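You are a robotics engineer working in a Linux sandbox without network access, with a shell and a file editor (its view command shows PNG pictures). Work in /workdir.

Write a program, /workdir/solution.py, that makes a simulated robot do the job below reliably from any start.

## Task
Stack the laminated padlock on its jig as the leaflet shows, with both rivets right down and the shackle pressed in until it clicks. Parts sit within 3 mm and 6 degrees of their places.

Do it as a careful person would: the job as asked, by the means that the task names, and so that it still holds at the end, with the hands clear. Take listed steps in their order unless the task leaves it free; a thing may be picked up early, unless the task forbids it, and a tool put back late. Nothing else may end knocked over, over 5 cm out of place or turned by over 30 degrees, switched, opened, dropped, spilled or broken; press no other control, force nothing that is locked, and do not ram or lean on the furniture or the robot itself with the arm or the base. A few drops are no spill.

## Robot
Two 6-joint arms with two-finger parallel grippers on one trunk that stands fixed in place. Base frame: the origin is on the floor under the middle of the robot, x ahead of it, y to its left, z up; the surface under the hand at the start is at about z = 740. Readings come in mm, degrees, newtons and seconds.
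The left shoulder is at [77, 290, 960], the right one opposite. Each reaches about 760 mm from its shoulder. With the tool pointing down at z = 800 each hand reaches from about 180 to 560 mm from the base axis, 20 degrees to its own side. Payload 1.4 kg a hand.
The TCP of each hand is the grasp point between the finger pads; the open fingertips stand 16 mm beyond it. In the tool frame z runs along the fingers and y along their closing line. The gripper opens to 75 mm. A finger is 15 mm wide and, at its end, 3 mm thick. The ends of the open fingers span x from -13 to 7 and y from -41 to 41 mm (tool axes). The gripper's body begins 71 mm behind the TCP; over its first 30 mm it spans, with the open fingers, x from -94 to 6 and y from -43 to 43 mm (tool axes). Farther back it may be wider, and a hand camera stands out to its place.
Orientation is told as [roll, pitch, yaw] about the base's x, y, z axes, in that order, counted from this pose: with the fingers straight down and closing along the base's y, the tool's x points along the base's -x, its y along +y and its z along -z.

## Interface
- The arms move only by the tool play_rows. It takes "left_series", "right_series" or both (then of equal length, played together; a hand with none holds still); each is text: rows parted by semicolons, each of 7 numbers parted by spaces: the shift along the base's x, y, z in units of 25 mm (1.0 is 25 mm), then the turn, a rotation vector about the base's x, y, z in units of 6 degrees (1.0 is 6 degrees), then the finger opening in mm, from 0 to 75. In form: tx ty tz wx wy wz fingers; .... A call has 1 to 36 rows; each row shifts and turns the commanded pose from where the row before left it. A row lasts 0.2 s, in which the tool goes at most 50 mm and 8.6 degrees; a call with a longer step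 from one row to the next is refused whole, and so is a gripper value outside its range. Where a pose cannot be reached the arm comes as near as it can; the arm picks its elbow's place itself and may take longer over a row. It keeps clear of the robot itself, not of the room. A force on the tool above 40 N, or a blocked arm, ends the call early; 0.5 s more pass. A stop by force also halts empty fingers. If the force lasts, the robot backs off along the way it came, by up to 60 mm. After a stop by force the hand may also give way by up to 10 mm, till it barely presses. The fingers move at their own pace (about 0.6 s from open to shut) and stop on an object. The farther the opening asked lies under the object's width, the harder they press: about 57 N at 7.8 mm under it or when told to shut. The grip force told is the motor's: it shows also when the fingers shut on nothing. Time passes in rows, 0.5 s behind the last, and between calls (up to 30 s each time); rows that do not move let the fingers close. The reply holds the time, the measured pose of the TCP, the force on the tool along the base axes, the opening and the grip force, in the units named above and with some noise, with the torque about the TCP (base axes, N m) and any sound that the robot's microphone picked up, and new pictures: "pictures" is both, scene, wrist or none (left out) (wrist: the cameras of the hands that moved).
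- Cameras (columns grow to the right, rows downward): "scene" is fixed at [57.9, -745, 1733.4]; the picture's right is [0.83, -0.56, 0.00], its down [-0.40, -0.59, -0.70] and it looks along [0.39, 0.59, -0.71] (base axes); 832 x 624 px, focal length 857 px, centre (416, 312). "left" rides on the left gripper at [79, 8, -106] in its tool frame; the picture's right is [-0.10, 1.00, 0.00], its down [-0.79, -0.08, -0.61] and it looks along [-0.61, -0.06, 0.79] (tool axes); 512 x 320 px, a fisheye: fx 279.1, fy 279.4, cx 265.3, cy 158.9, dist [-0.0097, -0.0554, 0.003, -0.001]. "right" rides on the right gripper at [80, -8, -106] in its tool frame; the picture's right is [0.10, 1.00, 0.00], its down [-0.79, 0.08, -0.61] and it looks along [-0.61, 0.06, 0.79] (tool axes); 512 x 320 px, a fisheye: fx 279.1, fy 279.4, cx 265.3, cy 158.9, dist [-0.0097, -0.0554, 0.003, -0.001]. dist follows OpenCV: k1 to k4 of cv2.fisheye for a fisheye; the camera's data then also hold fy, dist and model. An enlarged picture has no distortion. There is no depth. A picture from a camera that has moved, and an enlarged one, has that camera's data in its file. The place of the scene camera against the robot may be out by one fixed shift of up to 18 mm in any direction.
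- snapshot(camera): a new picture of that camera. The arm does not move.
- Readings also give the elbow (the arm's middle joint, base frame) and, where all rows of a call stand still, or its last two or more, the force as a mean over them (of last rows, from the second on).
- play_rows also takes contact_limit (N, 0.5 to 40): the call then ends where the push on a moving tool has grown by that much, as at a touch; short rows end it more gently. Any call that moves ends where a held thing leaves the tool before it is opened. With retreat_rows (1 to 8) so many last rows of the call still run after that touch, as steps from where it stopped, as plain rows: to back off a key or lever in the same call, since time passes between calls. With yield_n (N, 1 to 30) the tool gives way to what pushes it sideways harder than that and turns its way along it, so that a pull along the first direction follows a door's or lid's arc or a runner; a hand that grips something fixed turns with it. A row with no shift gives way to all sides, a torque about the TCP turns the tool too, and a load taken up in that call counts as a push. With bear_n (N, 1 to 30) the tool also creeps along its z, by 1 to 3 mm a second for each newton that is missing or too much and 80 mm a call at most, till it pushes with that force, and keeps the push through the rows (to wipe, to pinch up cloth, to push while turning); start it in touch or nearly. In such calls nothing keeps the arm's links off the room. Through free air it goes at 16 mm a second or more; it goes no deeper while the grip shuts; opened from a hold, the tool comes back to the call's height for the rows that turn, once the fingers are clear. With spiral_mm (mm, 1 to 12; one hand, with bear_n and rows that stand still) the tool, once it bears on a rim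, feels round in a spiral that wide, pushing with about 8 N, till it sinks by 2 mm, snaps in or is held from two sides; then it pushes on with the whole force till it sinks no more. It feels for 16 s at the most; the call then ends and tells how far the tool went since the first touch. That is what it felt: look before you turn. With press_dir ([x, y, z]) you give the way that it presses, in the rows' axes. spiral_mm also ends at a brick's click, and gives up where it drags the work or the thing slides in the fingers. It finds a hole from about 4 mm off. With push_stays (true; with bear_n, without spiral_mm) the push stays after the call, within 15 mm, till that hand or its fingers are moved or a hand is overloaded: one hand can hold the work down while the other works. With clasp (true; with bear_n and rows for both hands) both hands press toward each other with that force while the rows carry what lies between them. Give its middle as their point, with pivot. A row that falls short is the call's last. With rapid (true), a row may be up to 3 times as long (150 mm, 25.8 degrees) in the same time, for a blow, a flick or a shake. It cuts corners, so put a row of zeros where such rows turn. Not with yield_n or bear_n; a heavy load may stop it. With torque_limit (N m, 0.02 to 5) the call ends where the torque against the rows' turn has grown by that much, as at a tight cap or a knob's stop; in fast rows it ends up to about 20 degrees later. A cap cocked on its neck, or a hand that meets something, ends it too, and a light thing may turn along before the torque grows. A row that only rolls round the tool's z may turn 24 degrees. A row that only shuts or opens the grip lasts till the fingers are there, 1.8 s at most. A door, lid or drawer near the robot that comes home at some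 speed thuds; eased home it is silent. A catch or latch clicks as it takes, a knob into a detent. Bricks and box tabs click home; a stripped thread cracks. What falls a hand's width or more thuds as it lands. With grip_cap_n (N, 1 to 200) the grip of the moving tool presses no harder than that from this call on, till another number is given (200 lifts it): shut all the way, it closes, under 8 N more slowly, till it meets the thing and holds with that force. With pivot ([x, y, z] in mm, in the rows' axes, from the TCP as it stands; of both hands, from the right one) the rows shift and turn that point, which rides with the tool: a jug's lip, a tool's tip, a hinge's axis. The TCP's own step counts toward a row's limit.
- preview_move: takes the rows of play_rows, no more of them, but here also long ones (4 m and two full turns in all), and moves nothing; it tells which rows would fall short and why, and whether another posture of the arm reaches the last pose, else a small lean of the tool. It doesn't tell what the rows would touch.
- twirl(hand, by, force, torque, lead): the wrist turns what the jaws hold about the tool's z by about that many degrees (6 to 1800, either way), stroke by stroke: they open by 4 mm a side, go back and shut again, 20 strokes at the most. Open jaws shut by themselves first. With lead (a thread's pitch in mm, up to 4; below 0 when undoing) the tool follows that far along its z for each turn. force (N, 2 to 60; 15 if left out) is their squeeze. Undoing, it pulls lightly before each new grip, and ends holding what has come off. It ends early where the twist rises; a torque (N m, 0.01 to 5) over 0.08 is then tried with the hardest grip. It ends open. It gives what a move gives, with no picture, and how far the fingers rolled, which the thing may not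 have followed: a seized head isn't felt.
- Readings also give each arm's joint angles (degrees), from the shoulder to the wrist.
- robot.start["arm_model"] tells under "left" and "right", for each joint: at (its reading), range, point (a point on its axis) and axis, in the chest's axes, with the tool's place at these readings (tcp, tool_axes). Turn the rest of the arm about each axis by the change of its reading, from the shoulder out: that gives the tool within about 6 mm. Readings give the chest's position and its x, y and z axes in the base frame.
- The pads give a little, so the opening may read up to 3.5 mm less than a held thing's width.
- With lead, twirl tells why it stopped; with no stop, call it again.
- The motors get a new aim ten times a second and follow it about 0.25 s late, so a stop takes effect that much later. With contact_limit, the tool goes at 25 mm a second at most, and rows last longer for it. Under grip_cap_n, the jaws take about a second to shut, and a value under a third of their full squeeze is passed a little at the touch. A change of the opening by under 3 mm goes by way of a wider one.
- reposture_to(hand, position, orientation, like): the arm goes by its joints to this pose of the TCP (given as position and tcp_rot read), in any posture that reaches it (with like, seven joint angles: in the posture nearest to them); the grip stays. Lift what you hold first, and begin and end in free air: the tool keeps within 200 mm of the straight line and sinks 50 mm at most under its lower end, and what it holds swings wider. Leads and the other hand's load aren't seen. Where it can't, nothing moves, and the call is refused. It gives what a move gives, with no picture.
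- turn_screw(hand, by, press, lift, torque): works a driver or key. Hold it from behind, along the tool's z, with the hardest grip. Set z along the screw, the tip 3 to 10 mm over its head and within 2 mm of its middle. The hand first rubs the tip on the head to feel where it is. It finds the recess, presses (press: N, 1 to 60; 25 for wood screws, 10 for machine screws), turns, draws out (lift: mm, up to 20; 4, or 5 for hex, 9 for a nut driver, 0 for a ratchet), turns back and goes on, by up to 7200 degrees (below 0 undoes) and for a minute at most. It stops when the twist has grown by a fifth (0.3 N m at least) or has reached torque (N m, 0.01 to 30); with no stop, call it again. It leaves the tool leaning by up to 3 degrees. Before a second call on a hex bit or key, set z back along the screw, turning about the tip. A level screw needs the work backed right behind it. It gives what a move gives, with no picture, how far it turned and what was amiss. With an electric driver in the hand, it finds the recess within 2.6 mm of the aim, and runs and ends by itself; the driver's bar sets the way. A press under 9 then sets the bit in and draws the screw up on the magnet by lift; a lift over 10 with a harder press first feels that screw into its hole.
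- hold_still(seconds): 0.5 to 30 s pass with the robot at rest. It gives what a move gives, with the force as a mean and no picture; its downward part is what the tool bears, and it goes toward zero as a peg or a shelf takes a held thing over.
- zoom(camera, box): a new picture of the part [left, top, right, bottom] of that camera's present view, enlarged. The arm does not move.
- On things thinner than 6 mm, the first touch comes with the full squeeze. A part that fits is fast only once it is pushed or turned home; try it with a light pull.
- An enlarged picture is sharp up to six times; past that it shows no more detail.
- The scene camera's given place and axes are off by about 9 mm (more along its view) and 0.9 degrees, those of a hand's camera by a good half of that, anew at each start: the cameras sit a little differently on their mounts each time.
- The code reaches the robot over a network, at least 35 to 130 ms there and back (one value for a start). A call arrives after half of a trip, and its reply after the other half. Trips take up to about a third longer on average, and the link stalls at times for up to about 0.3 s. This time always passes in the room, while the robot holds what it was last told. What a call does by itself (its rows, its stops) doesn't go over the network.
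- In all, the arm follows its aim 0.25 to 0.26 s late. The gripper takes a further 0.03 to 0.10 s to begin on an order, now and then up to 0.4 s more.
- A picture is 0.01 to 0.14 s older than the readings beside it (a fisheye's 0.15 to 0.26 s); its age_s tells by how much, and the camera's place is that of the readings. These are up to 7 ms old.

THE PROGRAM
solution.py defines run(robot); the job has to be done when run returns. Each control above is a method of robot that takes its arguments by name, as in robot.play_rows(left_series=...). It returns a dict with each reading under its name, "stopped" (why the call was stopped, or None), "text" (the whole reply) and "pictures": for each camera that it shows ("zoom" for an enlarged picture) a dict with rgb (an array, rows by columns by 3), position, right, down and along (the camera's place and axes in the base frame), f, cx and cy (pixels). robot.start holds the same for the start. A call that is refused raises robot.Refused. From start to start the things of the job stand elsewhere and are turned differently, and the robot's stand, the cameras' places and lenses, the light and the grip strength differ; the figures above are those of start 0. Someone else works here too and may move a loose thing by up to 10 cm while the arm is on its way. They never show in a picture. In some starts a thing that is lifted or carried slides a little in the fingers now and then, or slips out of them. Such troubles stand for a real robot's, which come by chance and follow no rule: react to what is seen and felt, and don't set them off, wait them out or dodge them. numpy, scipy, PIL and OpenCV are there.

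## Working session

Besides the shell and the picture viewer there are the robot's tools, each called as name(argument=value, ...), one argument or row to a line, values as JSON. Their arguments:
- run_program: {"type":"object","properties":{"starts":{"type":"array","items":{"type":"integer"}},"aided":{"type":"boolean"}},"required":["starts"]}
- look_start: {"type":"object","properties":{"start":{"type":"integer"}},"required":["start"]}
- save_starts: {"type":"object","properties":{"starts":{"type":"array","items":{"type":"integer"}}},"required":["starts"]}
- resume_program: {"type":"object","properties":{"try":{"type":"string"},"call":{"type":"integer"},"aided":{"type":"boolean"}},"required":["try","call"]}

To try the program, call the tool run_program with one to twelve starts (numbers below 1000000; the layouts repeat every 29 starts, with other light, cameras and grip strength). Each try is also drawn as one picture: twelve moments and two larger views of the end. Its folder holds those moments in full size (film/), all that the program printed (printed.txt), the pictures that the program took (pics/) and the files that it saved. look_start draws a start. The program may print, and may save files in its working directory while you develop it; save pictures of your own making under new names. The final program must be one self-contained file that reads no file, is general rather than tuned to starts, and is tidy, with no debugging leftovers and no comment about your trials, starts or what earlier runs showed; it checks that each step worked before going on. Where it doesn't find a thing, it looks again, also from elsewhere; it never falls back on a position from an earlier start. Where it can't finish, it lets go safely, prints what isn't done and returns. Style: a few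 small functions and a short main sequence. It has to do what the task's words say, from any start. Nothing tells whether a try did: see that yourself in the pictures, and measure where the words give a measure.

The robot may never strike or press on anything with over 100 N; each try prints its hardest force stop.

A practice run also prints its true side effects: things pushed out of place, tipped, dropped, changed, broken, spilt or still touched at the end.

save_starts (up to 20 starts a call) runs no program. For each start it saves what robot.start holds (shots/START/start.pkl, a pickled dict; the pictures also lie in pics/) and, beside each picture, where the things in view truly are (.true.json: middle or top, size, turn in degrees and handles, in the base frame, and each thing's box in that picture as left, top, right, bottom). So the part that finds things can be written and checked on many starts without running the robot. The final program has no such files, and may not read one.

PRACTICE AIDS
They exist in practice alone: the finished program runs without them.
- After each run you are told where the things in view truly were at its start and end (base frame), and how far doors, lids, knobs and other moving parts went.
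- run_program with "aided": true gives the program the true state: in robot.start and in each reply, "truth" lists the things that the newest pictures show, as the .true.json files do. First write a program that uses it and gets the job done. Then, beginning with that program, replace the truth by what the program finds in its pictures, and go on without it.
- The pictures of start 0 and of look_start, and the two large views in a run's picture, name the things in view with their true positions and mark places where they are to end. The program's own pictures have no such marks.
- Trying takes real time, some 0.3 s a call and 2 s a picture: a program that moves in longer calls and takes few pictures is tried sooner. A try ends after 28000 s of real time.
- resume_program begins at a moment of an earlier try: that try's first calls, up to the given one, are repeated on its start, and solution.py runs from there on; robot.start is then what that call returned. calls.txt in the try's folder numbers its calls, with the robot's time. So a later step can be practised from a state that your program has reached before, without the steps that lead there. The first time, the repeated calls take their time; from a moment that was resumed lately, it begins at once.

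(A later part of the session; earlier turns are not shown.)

```bash
cd /workdir && cat dev/p0_head.py dev/p1_geom.py dev/p2_fit.py
```

```text
import copy
import itertools
import re

import cv2
import numpy as np
from numpy.linalg import inv, norm
from scipy.spatial import ConvexHull
from scipy.spatial.transform import Rotation as Rot


DOWN = np.diag([-1., 1, -1])
JOINTS = [0, 1, 3, 4, 5, 6]
ROW_UNITS = np.array([25., 25, 25, 6, 6, 6])

TABLE = 741.5
PEDESTAL, PIN_TIPS, RISER = 6.2, 41.2, 10.
RIVET_STANDS, SHACKLE_STAND = [(-50, -48), (-2, -48)], (36.4, 24.2)
STEEL = (129, 129, 127)


CERTAIN, SURE, FOUND, FAIR = .63, .55, .47, .42
LEVEL, ANY_WAY = [3, 3, .1, 0, 0, 6], [4, 4, 4, 10, 10, 10]
FRICTION = np.array([.06, .5, .26, .24, .18, .12])
DRIFT = np.array([10, 10, 12, 2, 2, 2])
SMALL_STEP = np.array([8, 8, 8, 3, 3, 3])
STICKY = np.array([1, 6, 3, .3, .2, .03])
WEIGHTS = np.array([1, 1, .4, .4, .3, .5])
SLACK = np.array([.1, .15, .25, .25, .2, .1])


class Trouble(Exception):
    """Something that keeps a step from going on, but may be put right."""


class Failure(Exception):
    """Something that ends the job."""


def require(condition, trouble):
    if not condition:
        raise Trouble(trouble)


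# ---------------------------------------------------------------- geometry

def pose(p=(0, 0, 0), R=None):
    T = np.eye(4)
    T[:3, 3] = p
    if R is not None:
        T[:3, :3] = R
    return T


def turn(axis, degrees):
    return Rot.from_euler(axis, degrees, degrees=True).as_matrix()


def apply(T, P):
    return np.asarray(P, float) @ T[:3, :3].T + T[:3, 3]


def unit(v):
    return v / (np.linalg.norm(v, axis=-1, keepdims=True) + 1e-12)


def nudge(T, step):
    """T shifted (mm) and turned (degrees) about its own axes."""
    return T @ pose(step[:3], Rot.from_rotvec(step[3:], degrees=True).as_matrix())


def between(A, B):
    """The step that nudges A onto B."""
    D = inv(A) @ B
    return np.r_[D[:3, 3], Rot.from_matrix(D[:3, :3]).as_rotvec(degrees=True)]


def moved(T, step):
    """T shifted (mm) and turned (degrees) about the room's axes, through its own origin."""
    return pose(T[:3, 3] + step[:3], Rot.from_rotvec(step[3:], degrees=True).as_matrix() @ T[:3, :3])


def offset(A, B):
    """The step that moves A onto B."""
    return np.r_[B[:3, 3] - A[:3, 3], Rot.from_matrix(B[:3, :3] @ A[:3, :3].T).as_rotvec(degrees=True)]


def raised(T, height):
    return pose((0, 0, height)) @ T


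def tool_at(p, yaw=0., lean=0., roll=0.):
    """The tool at p, turned by yaw, its fingers leaning forward and sideways from straight down."""
    return pose(p, turn('z', yaw) @ turn('x', roll) @ turn('y', -lean) @ DOWN)


def sweep(A, B):
    """Poses of the tool on a straight line from A to B; it turns through yaw 0, as the wrist must."""
    a, b = [np.r_[T[:3, 3], Rot.from_matrix(T[:3, :3] @ DOWN).as_euler('yxz', degrees=True)] for T in (A, B)]
    return [pose(c[:3], turn('yxz', c[3:]) @ DOWN) for c in np.linspace(a, b, int(norm((b - a) * [1, 1, 0, 2, 2, 2]) / 25) + 2)]


def yaw_of(T):
    return np.degrees(np.arctan2(-T[0, 1], T[1, 1]))


def tilt_of(T):
    return np.degrees(np.arccos(min(1, abs(T[2, 2]))))


def angle_between(a, b):
    return np.degrees(np.arccos(np.clip(np.dot(a, b), -1, 1)))


def rectangle(hx, hy, corner=0., at=(0, 0)):
    """Outline of a rectangle, anticlockwise, with rounded corners."""
    arc = np.radians([0, 30, 60, 90] if corner else [0])
    return np.vstack([np.c_[sx * (hx - corner) + corner * np.cos(arc + k * np.pi / 2),
                            sy * (hy - corner) + corner * np.sin(arc + k * np.pi / 2)]
                      for k, (sx, sy) in enumerate([(1, 1), (-1, 1), (-1, -1), (1, -1)])]) + at


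def disc(r, at=(0, 0), n=12):
    a = np.arange(n) * 2 * np.pi / n
    return r * np.c_[np.cos(a), np.sin(a)] + at


def lifted(outline, z):
    return np.c_[outline, np.full(len(outline), float(z))]


class Solid:
    """A convex body, kept as its corners and its bounding planes."""

    def __init__(self, corners, planes=None):
        self.corners = np.asarray(corners, float)
        self.planes = np.unique(ConvexHull(corners).equations.round(6), axis=0) if planes is None else planes

    def at(self, T):
        return Solid(apply(T, self.corners), self.planes @ inv(T))

    def gap(self, P):
        return (P @ self.planes[:, :3].T + self.planes[:, 3]).max(1)

    def hides(self, eye, P, margin):
        """Which points lie behind the body, grown by margin, as seen from eye."""
        a = self.planes[:, :3] @ eye + self.planes[:, 3] - margin
        b = (P - eye) @ self.planes[:, :3].T
        t = -a / np.where(np.abs(b) < 1e-9, 1e-9, b)
        enter, leave = np.where(b < 0, t, 0).max(1), np.where(b < 0, np.inf, t).min(1)
        clear = 1 - (2 * max(margin, 0) + 1) / np.linalg.norm(P - eye, axis=1)
        return (enter < leave) & (enter < clear)


def prism(outline, z0, z1):
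    return Solid(np.vstack([lifted(outline, z0), lifted(outline, z1)]))


# Edge samples are rows of: point (3), direction (3), weight.

def lines(A, B, step=2., weight=1.):
    rows = [np.zeros((0, 7))]
    for a, b in zip(np.atleast_2d(A), np.atleast_2d(B)):
        n = int(np.linalg.norm(b - a) / step + .93) or 1
        P = a + (np.arange(n)[:, None] + .5) / n * (b - a)
        rows.append(np.c_[P, np.tile(unit(b - a), (n, 1)), np.full(n, weight)])
    return np.vstack(rows)


def loop(outline, z, step=2., weight=1.):
    P = lifted(outline, z)
    return lines(P, np.roll(P, -1, 0), step, weight)


def ring(r, at, z, n=16, weight=1.):
    u = disc(1, n=n)
    return np.c_[lifted(r * u + at, z), -u[:, 1], u[:, 0], np.zeros(n), np.full(n, weight)]


def facing(edges, eye):
    """Which samples of an anticlockwise level loop have their outer side toward eye."""
    sight = eye - edges[:, :3]
    return edges[:, 4] * sight[:, 0] - edges[:, 3] * sight[:, 1] > 0


def rod(axis, r, eye, weight=1.):
    """Both contours of a round bar along a row of points."""
    along = unit(np.gradient(axis, axis=0))
    side = unit(np.cross(along, axis - eye)) * r
    return np.vstack([np.c_[axis + s * side, along, np.full(len(axis), weight)] for s in (1, -1)])


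def upright(at, z0, z1, n):
    return np.linspace([*at, z0], [*at, z1], n)
# ---------------------------------------------------------------- fitting shapes to pictures

def camera_of(picture):
    axes = np.c_[picture['right'], picture['down'], picture['along']]
    return pose(picture['position'], Rot.from_matrix(axes).as_matrix())


def vivid(change):
    """A change of colour, with its hue weighted over its brightness."""
    return 2.65 * change - 1.65 * change.mean(-1, keepdims=True)


def grain_of(image):
    """For each pixel, the direction across its edge, as cosine and sine of the doubled angle; 0 where there is none."""
    dx, dy = [vivid(2 * change) for change in np.gradient(image, axis=(1, 0))]
    xx, yy, xy = (dx * dx).mean(2), (dy * dy).mean(2), (dx * dy).mean(2)
    return np.dstack([xx - yy, 2 * xy]) / (xx + yy + .1 ** 2)[..., None]


def doubled(normal):
    return np.c_[normal[:, 0] ** 2 - normal[:, 1] ** 2, 2 * normal.prod(1)]


def bands(grain, blur):
    return cv2.GaussianBlur(grain, (0, 0), blur) - .6 * cv2.GaussianBlur(grain, (0, 0), 3 * blur)


def peaks(response, count, apart=5):
    """Flat indices of the highest local maxima of a map."""
    tops = np.flatnonzero(response == cv2.dilate(response, np.ones((apart, apart))))
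    return tops[np.argsort(-response.flat[tops])[:count]]


class View:
    """An undistorted picture.

    T is the camera's pose, blockers are the solids in its way, in its own axes, and free the pixels whose edges count."""

    def __init__(self, picture):
        self.T = camera_of(picture)
        self.f, self.centre = picture['f'], np.array([picture['cx'], picture['cy']]) - .5
        self.rgb = np.asarray(picture['rgb'])[..., :3]
        self.size = np.array(self.rgb.shape[1::-1])
        self.image = cv2.GaussianBlur(np.log(self.rgb.astype(np.float32) + 25), (0, 0), .7)
        self.grain, self.free, self.blockers = grain_of(self.image), np.ones(self.rgb.shape[:2], np.float32), []

    def past(self, solids, margin):
        """The same view with more solids in its way."""
        view = copy.copy(self)
        view.blockers = self.blockers + [(solid.at(inv(self.T)), margin) for solid in solids]
        return view

    def without(self, shape):
        """The same view with the edges struck out that a shape in the room accounts for."""
        view, edges = copy.copy(self), self.edges_of(shape, pose())
        view.free = self.free.copy()
        width = 2 + 1.2 * self.f / norm(edges[:, :3] - self.T[:3, 3], axis=1)
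        for a, b, w in zip(*[self.pixels(edges[:, :3] + k * edges[:, 3:6]).round().astype(int).tolist() for k in (-1.2, 1.2)], width):
            cv2.line(view.free, a, b, 0, int(w))
        view.grain = self.grain * view.free[..., None]
        return view

    def pixels(self, P):
        C = apply(inv(self.T), P)
        return C[..., :2] / np.maximum(C[..., 2:], 1) * self.f + self.centre

    def sees(self, P):
        uv, C = self.pixels(P), apply(inv(self.T), P)
        ok = ((uv > 3) & (uv < self.size - 4)).all(1)
        for solid, margin in self.blockers:
            ok[ok] = ~solid.hides(np.zeros(3), C[ok], margin)
        return ok

    def shows(self, P):
        """Whether nearly all of these points are in sight, and finely enough to tell a shape by."""
        return self.sees(P).mean() > .8 and self.f > 2.3 * norm(P.mean(0) - self.T[:3, 3])

    def sample(self, uv, image=None):
        uv = uv.astype(np.float32)
        return cv2.remap(self.image if image is None else image, uv[..., 0], uv[..., 1],
                         cv2.INTER_LINEAR, borderMode=cv2.BORDER_REPLICATE)

    def edges_of(self, shape, T):
        """The samples of a shape that this view can see."""
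        edges = shape(apply(inv(T), self.T[:3, 3]))
        return edges[self.sees(apply(T, edges[:, :3]))]

    def project(self, edges, T):
        uv = self.pixels(apply(T, edges[:, :3]))
        along = unit(self.pixels(apply(T, edges[:, :3] + .1 * edges[:, 3:6])) - uv)
        return uv, along[:, ::-1] * [1, -1]

    def match(self, uv, normal, spread):
        """For each sample, the offset along its normal to the likeliest edge, and that edge's strength."""
        offsets = np.arange(-int(2.5 * spread) - 3, int(2.5 * spread) + 4.)
        grid = uv[:, None] + offsets[:, None] * normal[:, None]
        side = normal[:, None, ::-1] * [1.3, -1.3]
        colour = (self.sample(grid - side) + self.sample(grid) + self.sample(grid + side)) / 3
        g = np.sqrt((vivid(colour[:, 2:] - colour[:, :-2]) ** 2).mean(2))
        before, here, after = g[:, :-2], g[:, 1:-1], g[:, 2:]
        offsets = offsets[2:-2] + (after - before) / (2 * np.maximum(2 * here - before - after, 1e-6))
        strength = here ** 2 / (here ** 2 + .07 ** 2) * ((here >= before) & (here > after)) * self.sample(grid[:, 2:-2], self.free)
        best = (strength * here ** .3 * np.exp(-.5 * np.clip(offsets / spread, -9, 9) ** 2)).argmax(1)
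        rows = np.arange(len(uv))
        return np.clip(offsets[rows, best], -99, 99), strength[rows, best]


def guesses(view, shape, T, give, count):
    """Poses about T at which the shape's edges run along the grain of the picture."""
    edges = view.edges_of(shape, T)
    if len(edges) < 10:
        return []
    edges = edges[::len(edges) // 250 + 1]
    uv, normal = view.project(edges, T)
    grain = doubled(normal) * edges[:, 6:]
    flow = np.array([100 * (view.pixels(apply(nudge(T, step / 100), edges[:, :3])) - uv).ravel() for step in np.diag(give)])
    modes, sizes, _ = np.linalg.svd(flow, full_matrices=False)
    sizes = sizes / len(uv) ** .5
    found = [(0, k * modes[:, 2]) for k in np.linspace(-2.4, 2.4, 7)]
    for k, n, span, blur, keep in ((0, 41, 2.6, max(sizes * [.065, 0, .3, .6, 0, 0]), 2), (2, 11, .65, sizes[4] / 2, 1)):
        grid = np.stack(np.meshgrid(np.linspace(-span, span, n), np.linspace(-2.6, 2.6, n)), -1).reshape(-1, 2) @ modes[:, k:k + 2].T
        starts, found, image = found, [], bands(view.grain, np.clip(blur, 1.5, 7))
        for steps in (start + grid for _, start in starts):
            response = (view.sample(uv + (steps @ flow).reshape(len(steps), -1, 2), image) * grain).sum((1, 2))
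            response *= np.exp(-.02 * (steps ** 2).sum(1))
            found += [(response[i], steps[i]) for i in peaks(response.reshape(n, n), keep)]
    distinct = []
    for _, step in sorted(found, key=lambda guess: -guess[0]):
        if all(norm((step - other) @ modes * sizes) > 3 for other in distinct):
            distinct.append(step)
    return [nudge(T, step * give) for step in distinct[:count]]


def fit(view, shape, T, give, anchor):
    """Moves T till the shape's edges lie on edges of the picture; gives the pose and its score.

    give is how far each of its shifts (mm) and turns (degrees) may be from the anchor pose."""
    stiff = 1 / np.maximum(give, 1e-3) ** 2
    for spread in (6, 4, 3, 2, 1.5, 1, 1):
        edges = view.edges_of(shape, T)
        if len(edges) < 4:
            return T, 0.
        uv, normal = view.project(edges, T)
        gap, strength = view.match(uv, normal, spread)
        M = inv(view.T) @ T
        C = apply(M, edges[:, :3])
        push = np.c_[normal, -(normal * C[:, :2]).sum(1) / C[:, 2]] * view.f / C[:, 2:] @ M[:3, :3]
        J, step, away = np.c_[push, np.radians(np.cross(edges[:, :3], push))], np.zeros(6), between(anchor, T)
        for scale in np.array([1.5, 1, .7, .5, .5]) * spread:
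            trust = strength * edges[:, 6] / (1 + ((gap - J @ step) / scale) ** 2) ** 2 / (1 + .5 * spread ** 2)
            step = np.linalg.solve(J.T * trust @ J + np.diag(stiff), J.T @ (trust * gap) - stiff * away)
        T = nudge(T, step)
    return T, score(view, shape, T)


def score(view, shape, T):
    """The share of the shape's visible edges that lie on edges of the picture; those struck out count half."""
    edges = view.edges_of(shape, T)
    if not len(edges):
        return 0.
    uv, normal = view.project(edges, T)
    gap, strength = view.match(uv, normal, 1.)
    return edges[:, 6] @ (strength * np.exp(-.5 * (gap / .9) ** 2)) / (edges[:, 6] @ (1 + view.sample(uv[None], view.free)[0]) / 2 + 8)


def best(fits):
    return max(fits, key=lambda found: found[1], default=(None, 0.))


def leading(fits, count):
    return sorted(fits, key=lambda found: -found[1])[:count]


def seek(view, shape, T, give, count=4):
    """Like fit, for a shape that may lie farther from T than its edges lie from other edges."""
    give = np.asarray(give, float)
    return best(fit(view, shape, start, give, T) for start in [T, *guesses(view, shape, T, give, count)])
```

```bash
cd /workdir && cat dev/p3_shapes.py dev/p4_hand.py
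```

```text
# ---------------------------------------------------------------- what things look like
# A shape is a function that gives the edge samples which can be seen from a point, all in the thing's own axes.

def joined(*shapes):
    return lambda eye: np.vstack([np.zeros((0, 7))] + [shape(eye) if callable(shape) else shape for shape in shapes])


def placed(shape, T):
    def edges(eye):
        rows = shape(apply(inv(T), eye))
        return np.c_[apply(T, rows[:, :3]), rows[:, 3:6] @ T[:3, :3].T, rows[:, 6]]
    return edges


def behind(shape, solids, margin=-.4):
    def edges(eye):
        rows = shape(eye)
        for solid in solids:
            rows = rows[~solid.hides(eye, rows[:, :3], margin)]
        return rows
    return edges


def below(shape, z):
    def edges(eye):
        rows = shape(eye)
        return rows[rows[:, 2] < z]
    return edges


def front(edges):
    return lambda eye: edges[facing(edges, eye)]


def back(edges):
    return lambda eye: edges[~facing(edges, eye)]


def block(outline, z0, z1, step=2.):
    return joined(loop(outline, z1, step), front(loop(outline, z0, step)))


def shaft(r, at, z0, z1, n=10):
    return lambda eye: rod(upright(at, z0, z1, n), r, eye)


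def turned(profile, at=(0, 0), n=36):
    """Points all round a turned body with this profile of radii and heights."""
    return np.vstack([lifted(disc(r, at, n), z) for r, z in profile])


def contour(points, step=1.5, weight=1.):
    """The outline of the convex body that has these corners."""
    def edges(eye):
        sight = (points - eye) @ np.linalg.svd([points[0] - eye])[2].T
        corners = points[cv2.convexHull(np.float32(sight[:, 1:] / sight[:, :1]), returnPoints=False).ravel()]
        corners = np.vstack([corners, corners[0]])
        way = np.r_[0, norm(np.diff(corners, axis=0), axis=1).cumsum()]
        here, ahead = [np.c_[tuple(np.interp(np.arange(0, way[-1] - .5, step) + on, way, c) for c in corners.T)] for on in (0, .5)]
        return np.c_[(here + ahead) / 2, unit(ahead - here), np.full(len(here), weight)]
    return edges


def can(r, at, z0, z1):
    return joined(ring(r, at, z1, 20), front(ring(r, at, z0, 20)), shaft(r, at, z0 + 1, z1 - 1, 8))


def fingers(opening):
    def one(side):
        def line(a, b, n):
            a, b = [np.array([x, side * (opening / 2 + y), z]) for x, y, z in (a, b)]
            return lines(a, b, norm(b - a) / n)
        return np.vstack([line((6, 2.99, 14.5), (6.2, 7.52, -11.4), 16), line((6.2, 7.52, -11.4), (6.5, 19.3, -40), 20),
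                          line((6, 1.1, 16), (6, 2.1, 16), 3), line((4, 0, 15.8), (-4.5, 0, 15.8), 5),
                          line((-5.9, 0, 15.8), (-29.2, 0, -15), 24)])
    return joined(one(1), one(-1))


def finger_sections(opening, side):
    """Corners of the cuts through a finger, from its tip to the gripper's body."""
    cuts = [(16, -5.9, 3), (-12, -27, 7.6), (-41, -55, 19.6), (-64, -94, 27)]
    return np.array([[(x, side * (opening / 2 + y), z) for x in (6.2, far) for y in (0, thick)] for z, far, thick in cuts])


def gripper_solids(opening):
    cuts = [finger_sections(opening, side) for side in (1, -1)]
    return [Solid(np.vstack(cut[k:k + 2])) for cut in cuts for k in range(3)] + [prism(rectangle(50, 45, at=(-44, 0)), -101, -64)]


def gripper_cloud(opening):
    """Points all over the fingers, the gripper's body and its camera."""
    square = np.array(list(itertools.product(np.linspace(-1, 1, 6), repeat=2)))
    points = [lifted(square * (22, 30) + (79, 0), -84), lifted(square * (50, 45) + (-44, 0), -64)]
    for side in (1, -1):
        cuts = finger_sections(opening, side)
        rails = np.vstack([np.linspace(a, b, 10) for a, b in zip(cuts, cuts[1:])])
        points.append(np.linspace(rails[:, :2], rails[:, 2:], 7).reshape(-1, 3))
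    return np.vstack(points)


class Thing:
    """Something of known shape and colour, its y along its long side.

    T is its pose, stacked its shape on top of the stack, and lying its tilt when it has fallen over.
    necks are the places (point, direction, width) across which it can be gripped to be moved about.
    A score under faint means that it is not where it is expected."""

    def __init__(self, name, shape, solids, outline, top, colour, lying=0, necks=()):
        self.name, self.shape, self.solids, self.colour = name, shape, solids, np.log(np.add(colour, 25.))
        self.outline, self.top, self.lying, self.T, self.stacked = outline, top, lying, None, shape
        self.width, self.length = np.ptp(outline, axis=0)
        self.round, self.middle = self.length < self.width + .1, np.array([0, 0, top / 2])
        self.squat, self.faint = lying and top < self.width, .35 if self.round else .41
        self.necks = necks if lying else [((0, 0, 3.5), (0, 1, 0), self.width)]

    def respin(self, T):
        """Takes T, which is its pose spun about its z, as its own axes from now on."""
        S, self.T = inv(T) @ self.T, T
        self.shape, self.stacked, self.solids = placed(self.shape, S), placed(self.stacked, S), [solid.at(S) for solid in self.solids]
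        self.necks = [(apply(S, point), S[:3, :3] @ along, width) for point, along, width in self.necks]

    def bodies(self):
        return [solid.at(self.T) for solid in self.solids]

    def corners(self, T=None):
        return apply(self.T if T is None else T, np.vstack([solid.corners for solid in self.solids]))

    def astray(self):
        """Whether it has fallen over or off the boards."""
        return tilt_of(self.T) > 10 or self.corners()[:, 2].min() < TABLE + 4

    def fallen(self, step):
        """The turns in which it may lie, about so many degrees apart; a flat thing may lean any way."""
        if self.lying:
            return list(turn('yz', list(itertools.product((self.lying, -self.lying)[:2 - self.round], range(0, 360, step)))))
        return list(turn('yxz', list(itertools.product(range(-72, 96, 3 * step), range(-48, 49, 2 * step), range(0, 180, step)))))

    def shown(self, R, eye):
        """The turn R, or for a flat thing its other side up if that faces eye; None if it is seen edge-on."""
        face = 1 if self.lying else R[:, 2] @ unit(eye)
        return R if face > .28 else R @ DOWN if face < -.28 else None

    def border(self):
        """Points just inside and just outside its top face."""
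        rim = loop(self.outline, self.top, self.width / 4)
        out = np.cross(rim[:, 3:6], [0, 0, 1]) * np.clip(self.width / 14, 2, 7)
        return rim[:, :3] - out, rim[:, :3] + out


def board(name, hx, hy, thickness, colour, shapes=(), solids=()):
    outline = rectangle(hx, hy)
    screws = [ring(3.5, at, .9, 12) for at in rectangle(hx - 6.8, hy - 6.8)]
    thing = Thing(name, joined(block(outline, -thickness, 0, 3.), *screws, *shapes),
                  [prism(outline, -thickness, 0), *solids], outline, 0, colour)
    thing.level = TABLE + thickness
    return thing


def make_jig():
    pedestal, pins = rectangle(15, 36), [(9.5, 25), (-9.5, -25)]
    shapes = [block(pedestal, 0, PEDESTAL), loop(rectangle(4.6, 31.3, at=(33.5, 0)), 0), *[shaft(2, at, 10, 38, 12) for at in pins]]
    return board('jig', 43.8, 57.8, 9.1, (85, 100, 115), shapes,
                 [prism(pedestal, 0, PEDESTAL), *[prism(disc(2, at, 6), 0, PIN_TIPS) for at in pins]])


def make_plate_tray():
    risers = [rectangle(10, 26.5, at=(x, y)) for x in (-64, 0, 64) for y in (-48, 48)]
    return board('plate tray', 97, 89, 6.4, (85, 66, 42), [], [prism(riser, 0, RISER) for riser in risers])


def make_parts_tray():
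    blocks = [(rectangle(5.2, 8, at=(-49.5, 0)), 0, 9.6), (rectangle(9.9, 28, at=SHACKLE_STAND), 0, 22.1)]
    return board('parts tray', 80, 75, 6.5, (142, 111, 80), [block(*b) for b in blocks] + [can(6.24, at, 0, 14.3) for at in RIVET_STANDS],
                 [prism(*b) for b in blocks] + [prism(disc(6.24, at), 0, 14.3) for at in RIVET_STANDS])


def make_plate(name, colour, *holes):
    outline = rectangle(16.5, 32, 7)
    layers = [front(loop(outline, z, 4., .3)) for z in (5 / 3, 10 / 3)]
    holes = joined(*[ring(2.43, at, 5, 12) for at in rectangle(9.5, 25)], *holes)
    plate = Thing(name, joined(block(outline, 0, 5), *layers, holes), [prism(outline, 0, 5)], outline, 5, colour)
    plate.stacked = joined(back(loop(outline, 5)), holes)
    return plate


def make_plates():
    legs = [ring(5.27, (0, y), 5, 20) for y in (-17, 17)]
    half = np.array([(7.5, 12.1), (5.3, 12.1), (5.3, 18), (2.6, 22.3), (-2.6, 22.3), (-5.3, 18), (-5.3, 12.1), (-7.5, 12.1)])
    return [make_plate('keyhole plate', (42, 72, 124), ring(5.33, (0, 0), 5, 20)),
            *[make_plate('core plate', STEEL, ring(8.45, (0, 0), 5, 28), *legs) for _ in range(3)],
            make_plate('latch plate', (131, 102, 39), loop(np.vstack([half, -half]), 5)),
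            make_plate('shackle plate', (46, 46, 46), *legs)]


def make_cylinder():
    body, stem = [(7.3, 0), (7.9, .8), (7.9, 14.2), (7.3, 15)], [(2.45, 14), (2.45, 19.3), (2.03, 19.72)]
    solids = [Solid(turned(body, n=12)), Solid(turned(stem, n=8))]
    shape = behind(joined(contour(turned(body)), contour(turned(stem), 1.2)), solids)
    return Thing('lock cylinder', shape, solids, disc(7.9), 15, (140, 109, 46), 90)


def make_bar():
    outline = rectangle(6.89, 11.46, 2.75)
    return Thing('locking bar', joined(block(outline, 0, 4.3, 1.2), ring(3.2, (0, 0), 4.3)), [prism(outline, 0, 4.3)], outline, 4.3, (146, 89, 48))


def make_rivet():
    shank, head = [(.4, 0), (1.92, 2.2), (1.92, 32)], [(3.6, 30), (4.1, 30.5), (4.1, 32.7), (3.08, 34)]
    solids = [Solid(turned(shank, n=8)), Solid(turned(head, n=12))]
    shape = behind(joined(contour(turned(shank), 1.2, .7), contour(turned(head), .8), ring(3.08, (0, 0), 34, 14)), solids)
    return Thing('rivet', shape, solids, disc(4.1), 34, STEEL, 86, [((0, 0, z), (0, 0, 1), 3.84) for z in (10, 20)])


def make_shackle():
    """Its long leg is at +y."""
    bow = np.array([(0, 17 * np.cos(a), 42.9 + 17 * np.sin(a)) for a in np.linspace(0, np.pi, 25)])
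    axis = np.vstack([upright((0, 17), 3, 41, 20), bow, upright((0, -17), 41, 13.3, 15)])
    ball = 4.7 * np.vstack([np.eye(3), -np.eye(3), unit(np.array(list(itertools.product((-1, 1), repeat=3))))])
    knots = np.vstack([(0, 17, 4.7), bow[::6], (0, -17, 15)])
    solids = [Solid(np.vstack([a + ball, b + ball])) for a, b in zip(knots, knots[1:])]
    ends = [below(contour(turned([(3.45, z), (4.66, z + 1.8), (4.66, 40)], (0, y)), .8, .6), z + 2) for y, z in ((17, 0), (-17, 10.3))]
    necks = [(axis[k], axis[k + 1] - axis[k - 1], 9.3) for k in (6, 14, 24, 28, 32, 36, 40, 51)]
    return Thing('shackle', joined(lambda eye: rod(axis, 4.66, eye), *ends), solids, rectangle(4.7, 21.7), 60, STEEL, 90, necks)


# ---------------------------------------------------------------- the arms

class Hand:
    """One arm. The motors tell the pose read, which is off by error; aim is the pose last commanded, which they miss by drift.

    part is what the fingers hold, hold its pose in the tool's axes, taken that pose as it was gripped,
    source where it came from, and tries how often it may yet be taken to its seat with this grasp.
    sounds lists the catch's snaps and pops; both hands share it."""

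    def __init__(self, robot, side, sounds):
        self.robot, self.side, self.model = robot, side, robot.start['arm_model'][side]
        self.lens, self.sign = robot.start['pictures'][side], 1 if side == 'left' else -1
        self.grip, self.sounds, self.tries = 75, sounds, 0
        self.part = self.hold = self.taken = self.source = None
        self.error, self.drift, self.skew, self.twist, self.fixes = np.zeros(6), np.zeros(6), pose(), 0, []
        self.note(robot.start)
        self.aim = self.located_at = self.read
        self.mount = inv(self.read) @ camera_of(self.lens)

    @property
    def T(self):
        return moved(self.read, self.error_at(self.read))

    def error_at(self, read):
        """The error last found, carried over to another place: the room may be turned by twist against the arm."""
        x, y = read[:2, 3] - self.located_at[:2, 3]
        return self.error + [-self.twist * y, self.twist * x, 0, 0, 0, 0]

    def reading_at(self, T):
        return moved(T, -self.error_at(moved(T, -self.error)))

    def note(self, reply):
        self.reply, self.opening = reply, reply[self.side + '_opening']
        self.joints = np.array(reply[self.side + '_joint angles'], float)
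        self.read = pose(reply[self.side + '_position'], turn('xyz', reply[self.side + '_tcp_rot']) @ DOWN)
        self.sounds += re.findall('snap|pop', str(reply.get('heard')))
        self.carry()

    def clicked(self):
        return self.sounds[-1:] == ['snap']

    def carry(self):
        if self.part:
            self.part.T = self.T @ self.hold

    def chain(self, joints):
        """The tool's pose at these joint angles, and its Jacobian in mm and degrees."""
        model, T, axes = self.model, pose(self.reply['chest position']), []
        for i in JOINTS:
            axis, point = unit(np.array(model['axis'][i], float)), np.array(model['point'][i], float)
            axes.append((T[:3, :3] @ axis, apply(T, point)))
            R = Rot.from_rotvec(axis * (joints[i] - model['at'][i]), degrees=True).as_matrix()
            T = T @ pose(point - R @ point, R)
        T = T @ pose(model['tcp'], Rot.from_matrix(np.transpose(model['tool_axes'])).as_matrix())
        return T, np.array([[*np.radians(np.cross(axis, T[:3, 3] - point)), *axis] for axis, point in axes]).T

    def bend(self, goal):
        """How far the elbow is bent at that pose; 0 if the arm does not get there with its joints off their limits."""
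        goal, joints = self.reading_at(goal), np.array(self.model['at'], float)
        low, high = (np.array(self.model['range'], float) + [4, -4])[JOINTS].T
        low[2] = 15
        for _ in range(16):
            T, J = self.chain(joints)
            if norm(offset(T, goal)) < .2:
                return joints[3]
            joints[JOINTS] = np.clip(joints[JOINTS] + np.clip(np.linalg.solve(J, offset(T, goal)), -20, 20), low, high)
        return 0

    def drawn_in(self, T, distance):
        """T shifted toward the middle of the arm's range."""
        return pose(distance * unit([340, 230 * self.sign, 830] - T[:3, 3])) @ T

    def within_reach(self, T):
        return next((U for U in (self.drawn_in(T, distance) for distance in range(0, 200, 15)) if self.bend(U) > 30), T)

    def strain(self, goal):
        """A cost that grows as the wrist nears the trunk, or the arm its full stretch, where it no longer follows well."""
        bend, wrist = min(self.bend(raised(goal, height)) for height in (0, 55)), apply(self.reading_at(goal), (0, 0, -186))
        return max(0, 57 - bend) / 2.5 + 2 * max(0, 42 - bend) + max(0, 240 - wrist[0]) / 2 if bend > 24 else np.inf

    def send(self, poses):
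        """Plays a row for each pose; tells why the arm stopped or fell short, if it did."""
        rows = []
        for T in poses:
            rows.append(' '.join(f'{v:.5f}' for v in [*offset(self.aim, T) / ROW_UNITS, self.grip]))
            self.aim = T
        self.note(self.robot.play_rows(**{self.side + '_series': ';'.join(rows)}))
        log('  play', self.side[0], len(rows), 'read-aim', offset(self.aim, self.read), 'F', np.array(self.reply[self.side + '_wrist_force']), 'open', self.opening, self.reply['stopped'] or '', sound(self.reply))  #D
        if self.reply['stopped'] or 'out of reach' in self.reply['text']:
            self.aim, self.drift = self.read, np.zeros(6)
            return self.reply['stopped'] or f'the {self.side} arm fell short'

    def play(self, poses):
        """Like send; an arm that falls short is drawn in a little."""
        trouble = self.send(poses)
        if trouble and not self.reply['stopped']:
            self.send([raised(self.drawn_in(self.read, 25), 10)] * 2)
        require(not trouble, trouble)

    def path(self, corners, pace):
        """Poses a row apart on straight lines through the corners."""
        poses = [self.aim]
        for corner in corners:
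            start, step = poses[-1], offset(poses[-1], corner)
            n = int(max(norm(step[:3]) / pace, norm(step[3:]) / 5)) + 1
            poses += [moved(start, step * (k + 1) / n) for k in range(n)]
        return poses[1:] + poses[-1:]

    def aim_for(self, goal, start):
        """The command that brings the tool from start to goal against its joints' friction."""
        J = self.chain(self.joints)[1]
        return moved(self.reading_at(goal), self.drift + J @ (FRICTION * np.tanh(np.linalg.solve(J, offset(start, goal)) / SLACK)))

    def go(self, *goals, pace=25., free=True):
        """Moves through the goals; what it misses the last by in free air is made up for from then on."""
        poses = self.path([self.aim_for(goal, start) for start, goal in zip((self.T, *goals), goals)], pace)
        for k in range(0, len(poses), 36):
            self.play(poses[k:k + 36])
        self.drift = np.clip(self.drift + .3 * free * offset(self.T, goals[-1]), -DRIFT, DRIFT)

    def miss(self, goal):
        return norm(offset(self.T, goal) * WEIGHTS)

    def settle(self, goal, within):
        """Moves to a goal nearby and corrects till the readings are within so many mm of it.

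        The last corrections fall mostly to the wrist, which sticks less than shoulder and elbow."""
        for _ in range(5):
            if self.miss(goal) < within:
                break
            J, miss = self.chain(self.joints)[1], offset(self.T, goal)
            A, sticky = J * WEIGHTS[:, None], STICKY / (1 + self.miss(goal) ** 2 / 4) * (norm(miss[3:]) < 2.5)
            self.go(moved(self.T, J @ np.linalg.solve(A.T @ A + np.diag(sticky), A.T @ (miss * WEIGHTS))), pace=12.)
        log(' settle', _, offset(goal, self.T), 'drift', self.drift)  #D

    def fingers_to(self, opening):
        self.grip = opening
        self.play([self.aim] * 3)

    def shift(self, step, about):
        """Adds a small step, made about that pose, to the command."""
        self.play([moved(about, np.clip(step, -SMALL_STEP, SMALL_STEP)) @ inv(about) @ self.aim] * 2)

    def box_for(self, points):
        """The part of the fisheye picture that holds these points of the room."""
        points = apply(inv(self.T @ self.skew @ self.mount), points)
        radial = norm(points[:, :2], axis=1, keepdims=True) + 1e-9
        angle = np.minimum(np.arctan2(radial, points[:, 2:]), 1.1)
        bent = angle * np.polyval([*self.lens['dist'][::-1], 1], angle ** 2)
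        uv = np.clip(self.lens['f'] * bent * points[:, :2] / radial + [self.lens['cx'], self.lens['cy']], 0, [512, 320])
        middle, half = (uv.min(0) + uv.max(0)) / 2, np.maximum(np.ptp(uv, axis=0) / 2, 40)
        return [int(v) for v in np.r_[np.maximum(middle - half, 0), np.minimum(middle + half, [512, 320])]]

    def look(self, points):
        """An enlarged view of these points of the room."""
        view = View(self.robot.zoom(camera=self.side, box=self.box_for(points))['pictures']['zoom'])
        self.read = moved(self.read, np.r_[view.T[:3, 3] - (self.read @ self.mount)[:3, 3], 0, 0, 0])
        self.carry()
        view.T = self.T @ self.skew @ inv(self.read) @ view.T
        return view.past([solid.at(self.T) for solid in gripper_solids(self.opening)], 1.)

    def calibrate(self):
        """Finds how the camera sits on the gripper from a view of the open fingers."""
        for _ in range(3):
            view = self.look(apply(self.T, [(6, y, z) for y in (-65, 65) for z in (-30, 30)]))
            view.blockers = []
            T, quality = seek(view, fingers(75), self.T, [7, 7, 7, .35, .35, .35], 8)
            show(view, [(fingers(75), T)], 'self %.2f' % quality, between(self.T, T))  #D
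            if quality > .55:
                self.skew = inv(T) @ self.T @ self.skew
                return
            self.go(moved(self.T, np.array([10, 25 * self.sign, -10, 0, 0, 0])))
        raise Trouble(f'the {self.side} camera does not show its fingers')

    def correct(self, view, seen, true):
        """Takes in that what the view shows at the pose seen is at the pose true."""
        self.error, self.located_at = offset(self.read, true @ inv(seen) @ self.T), self.read
        self.fixes.append([*self.read[:2, 3], *self.error[:2]])
        x, y, dx, dy = (self.fixes - np.mean(self.fixes, 0)).T
        self.twist = (x @ dy - y @ dx) / (x @ x + y @ y + 2500)
        view.T = true @ inv(seen) @ view.T
        self.carry()
```

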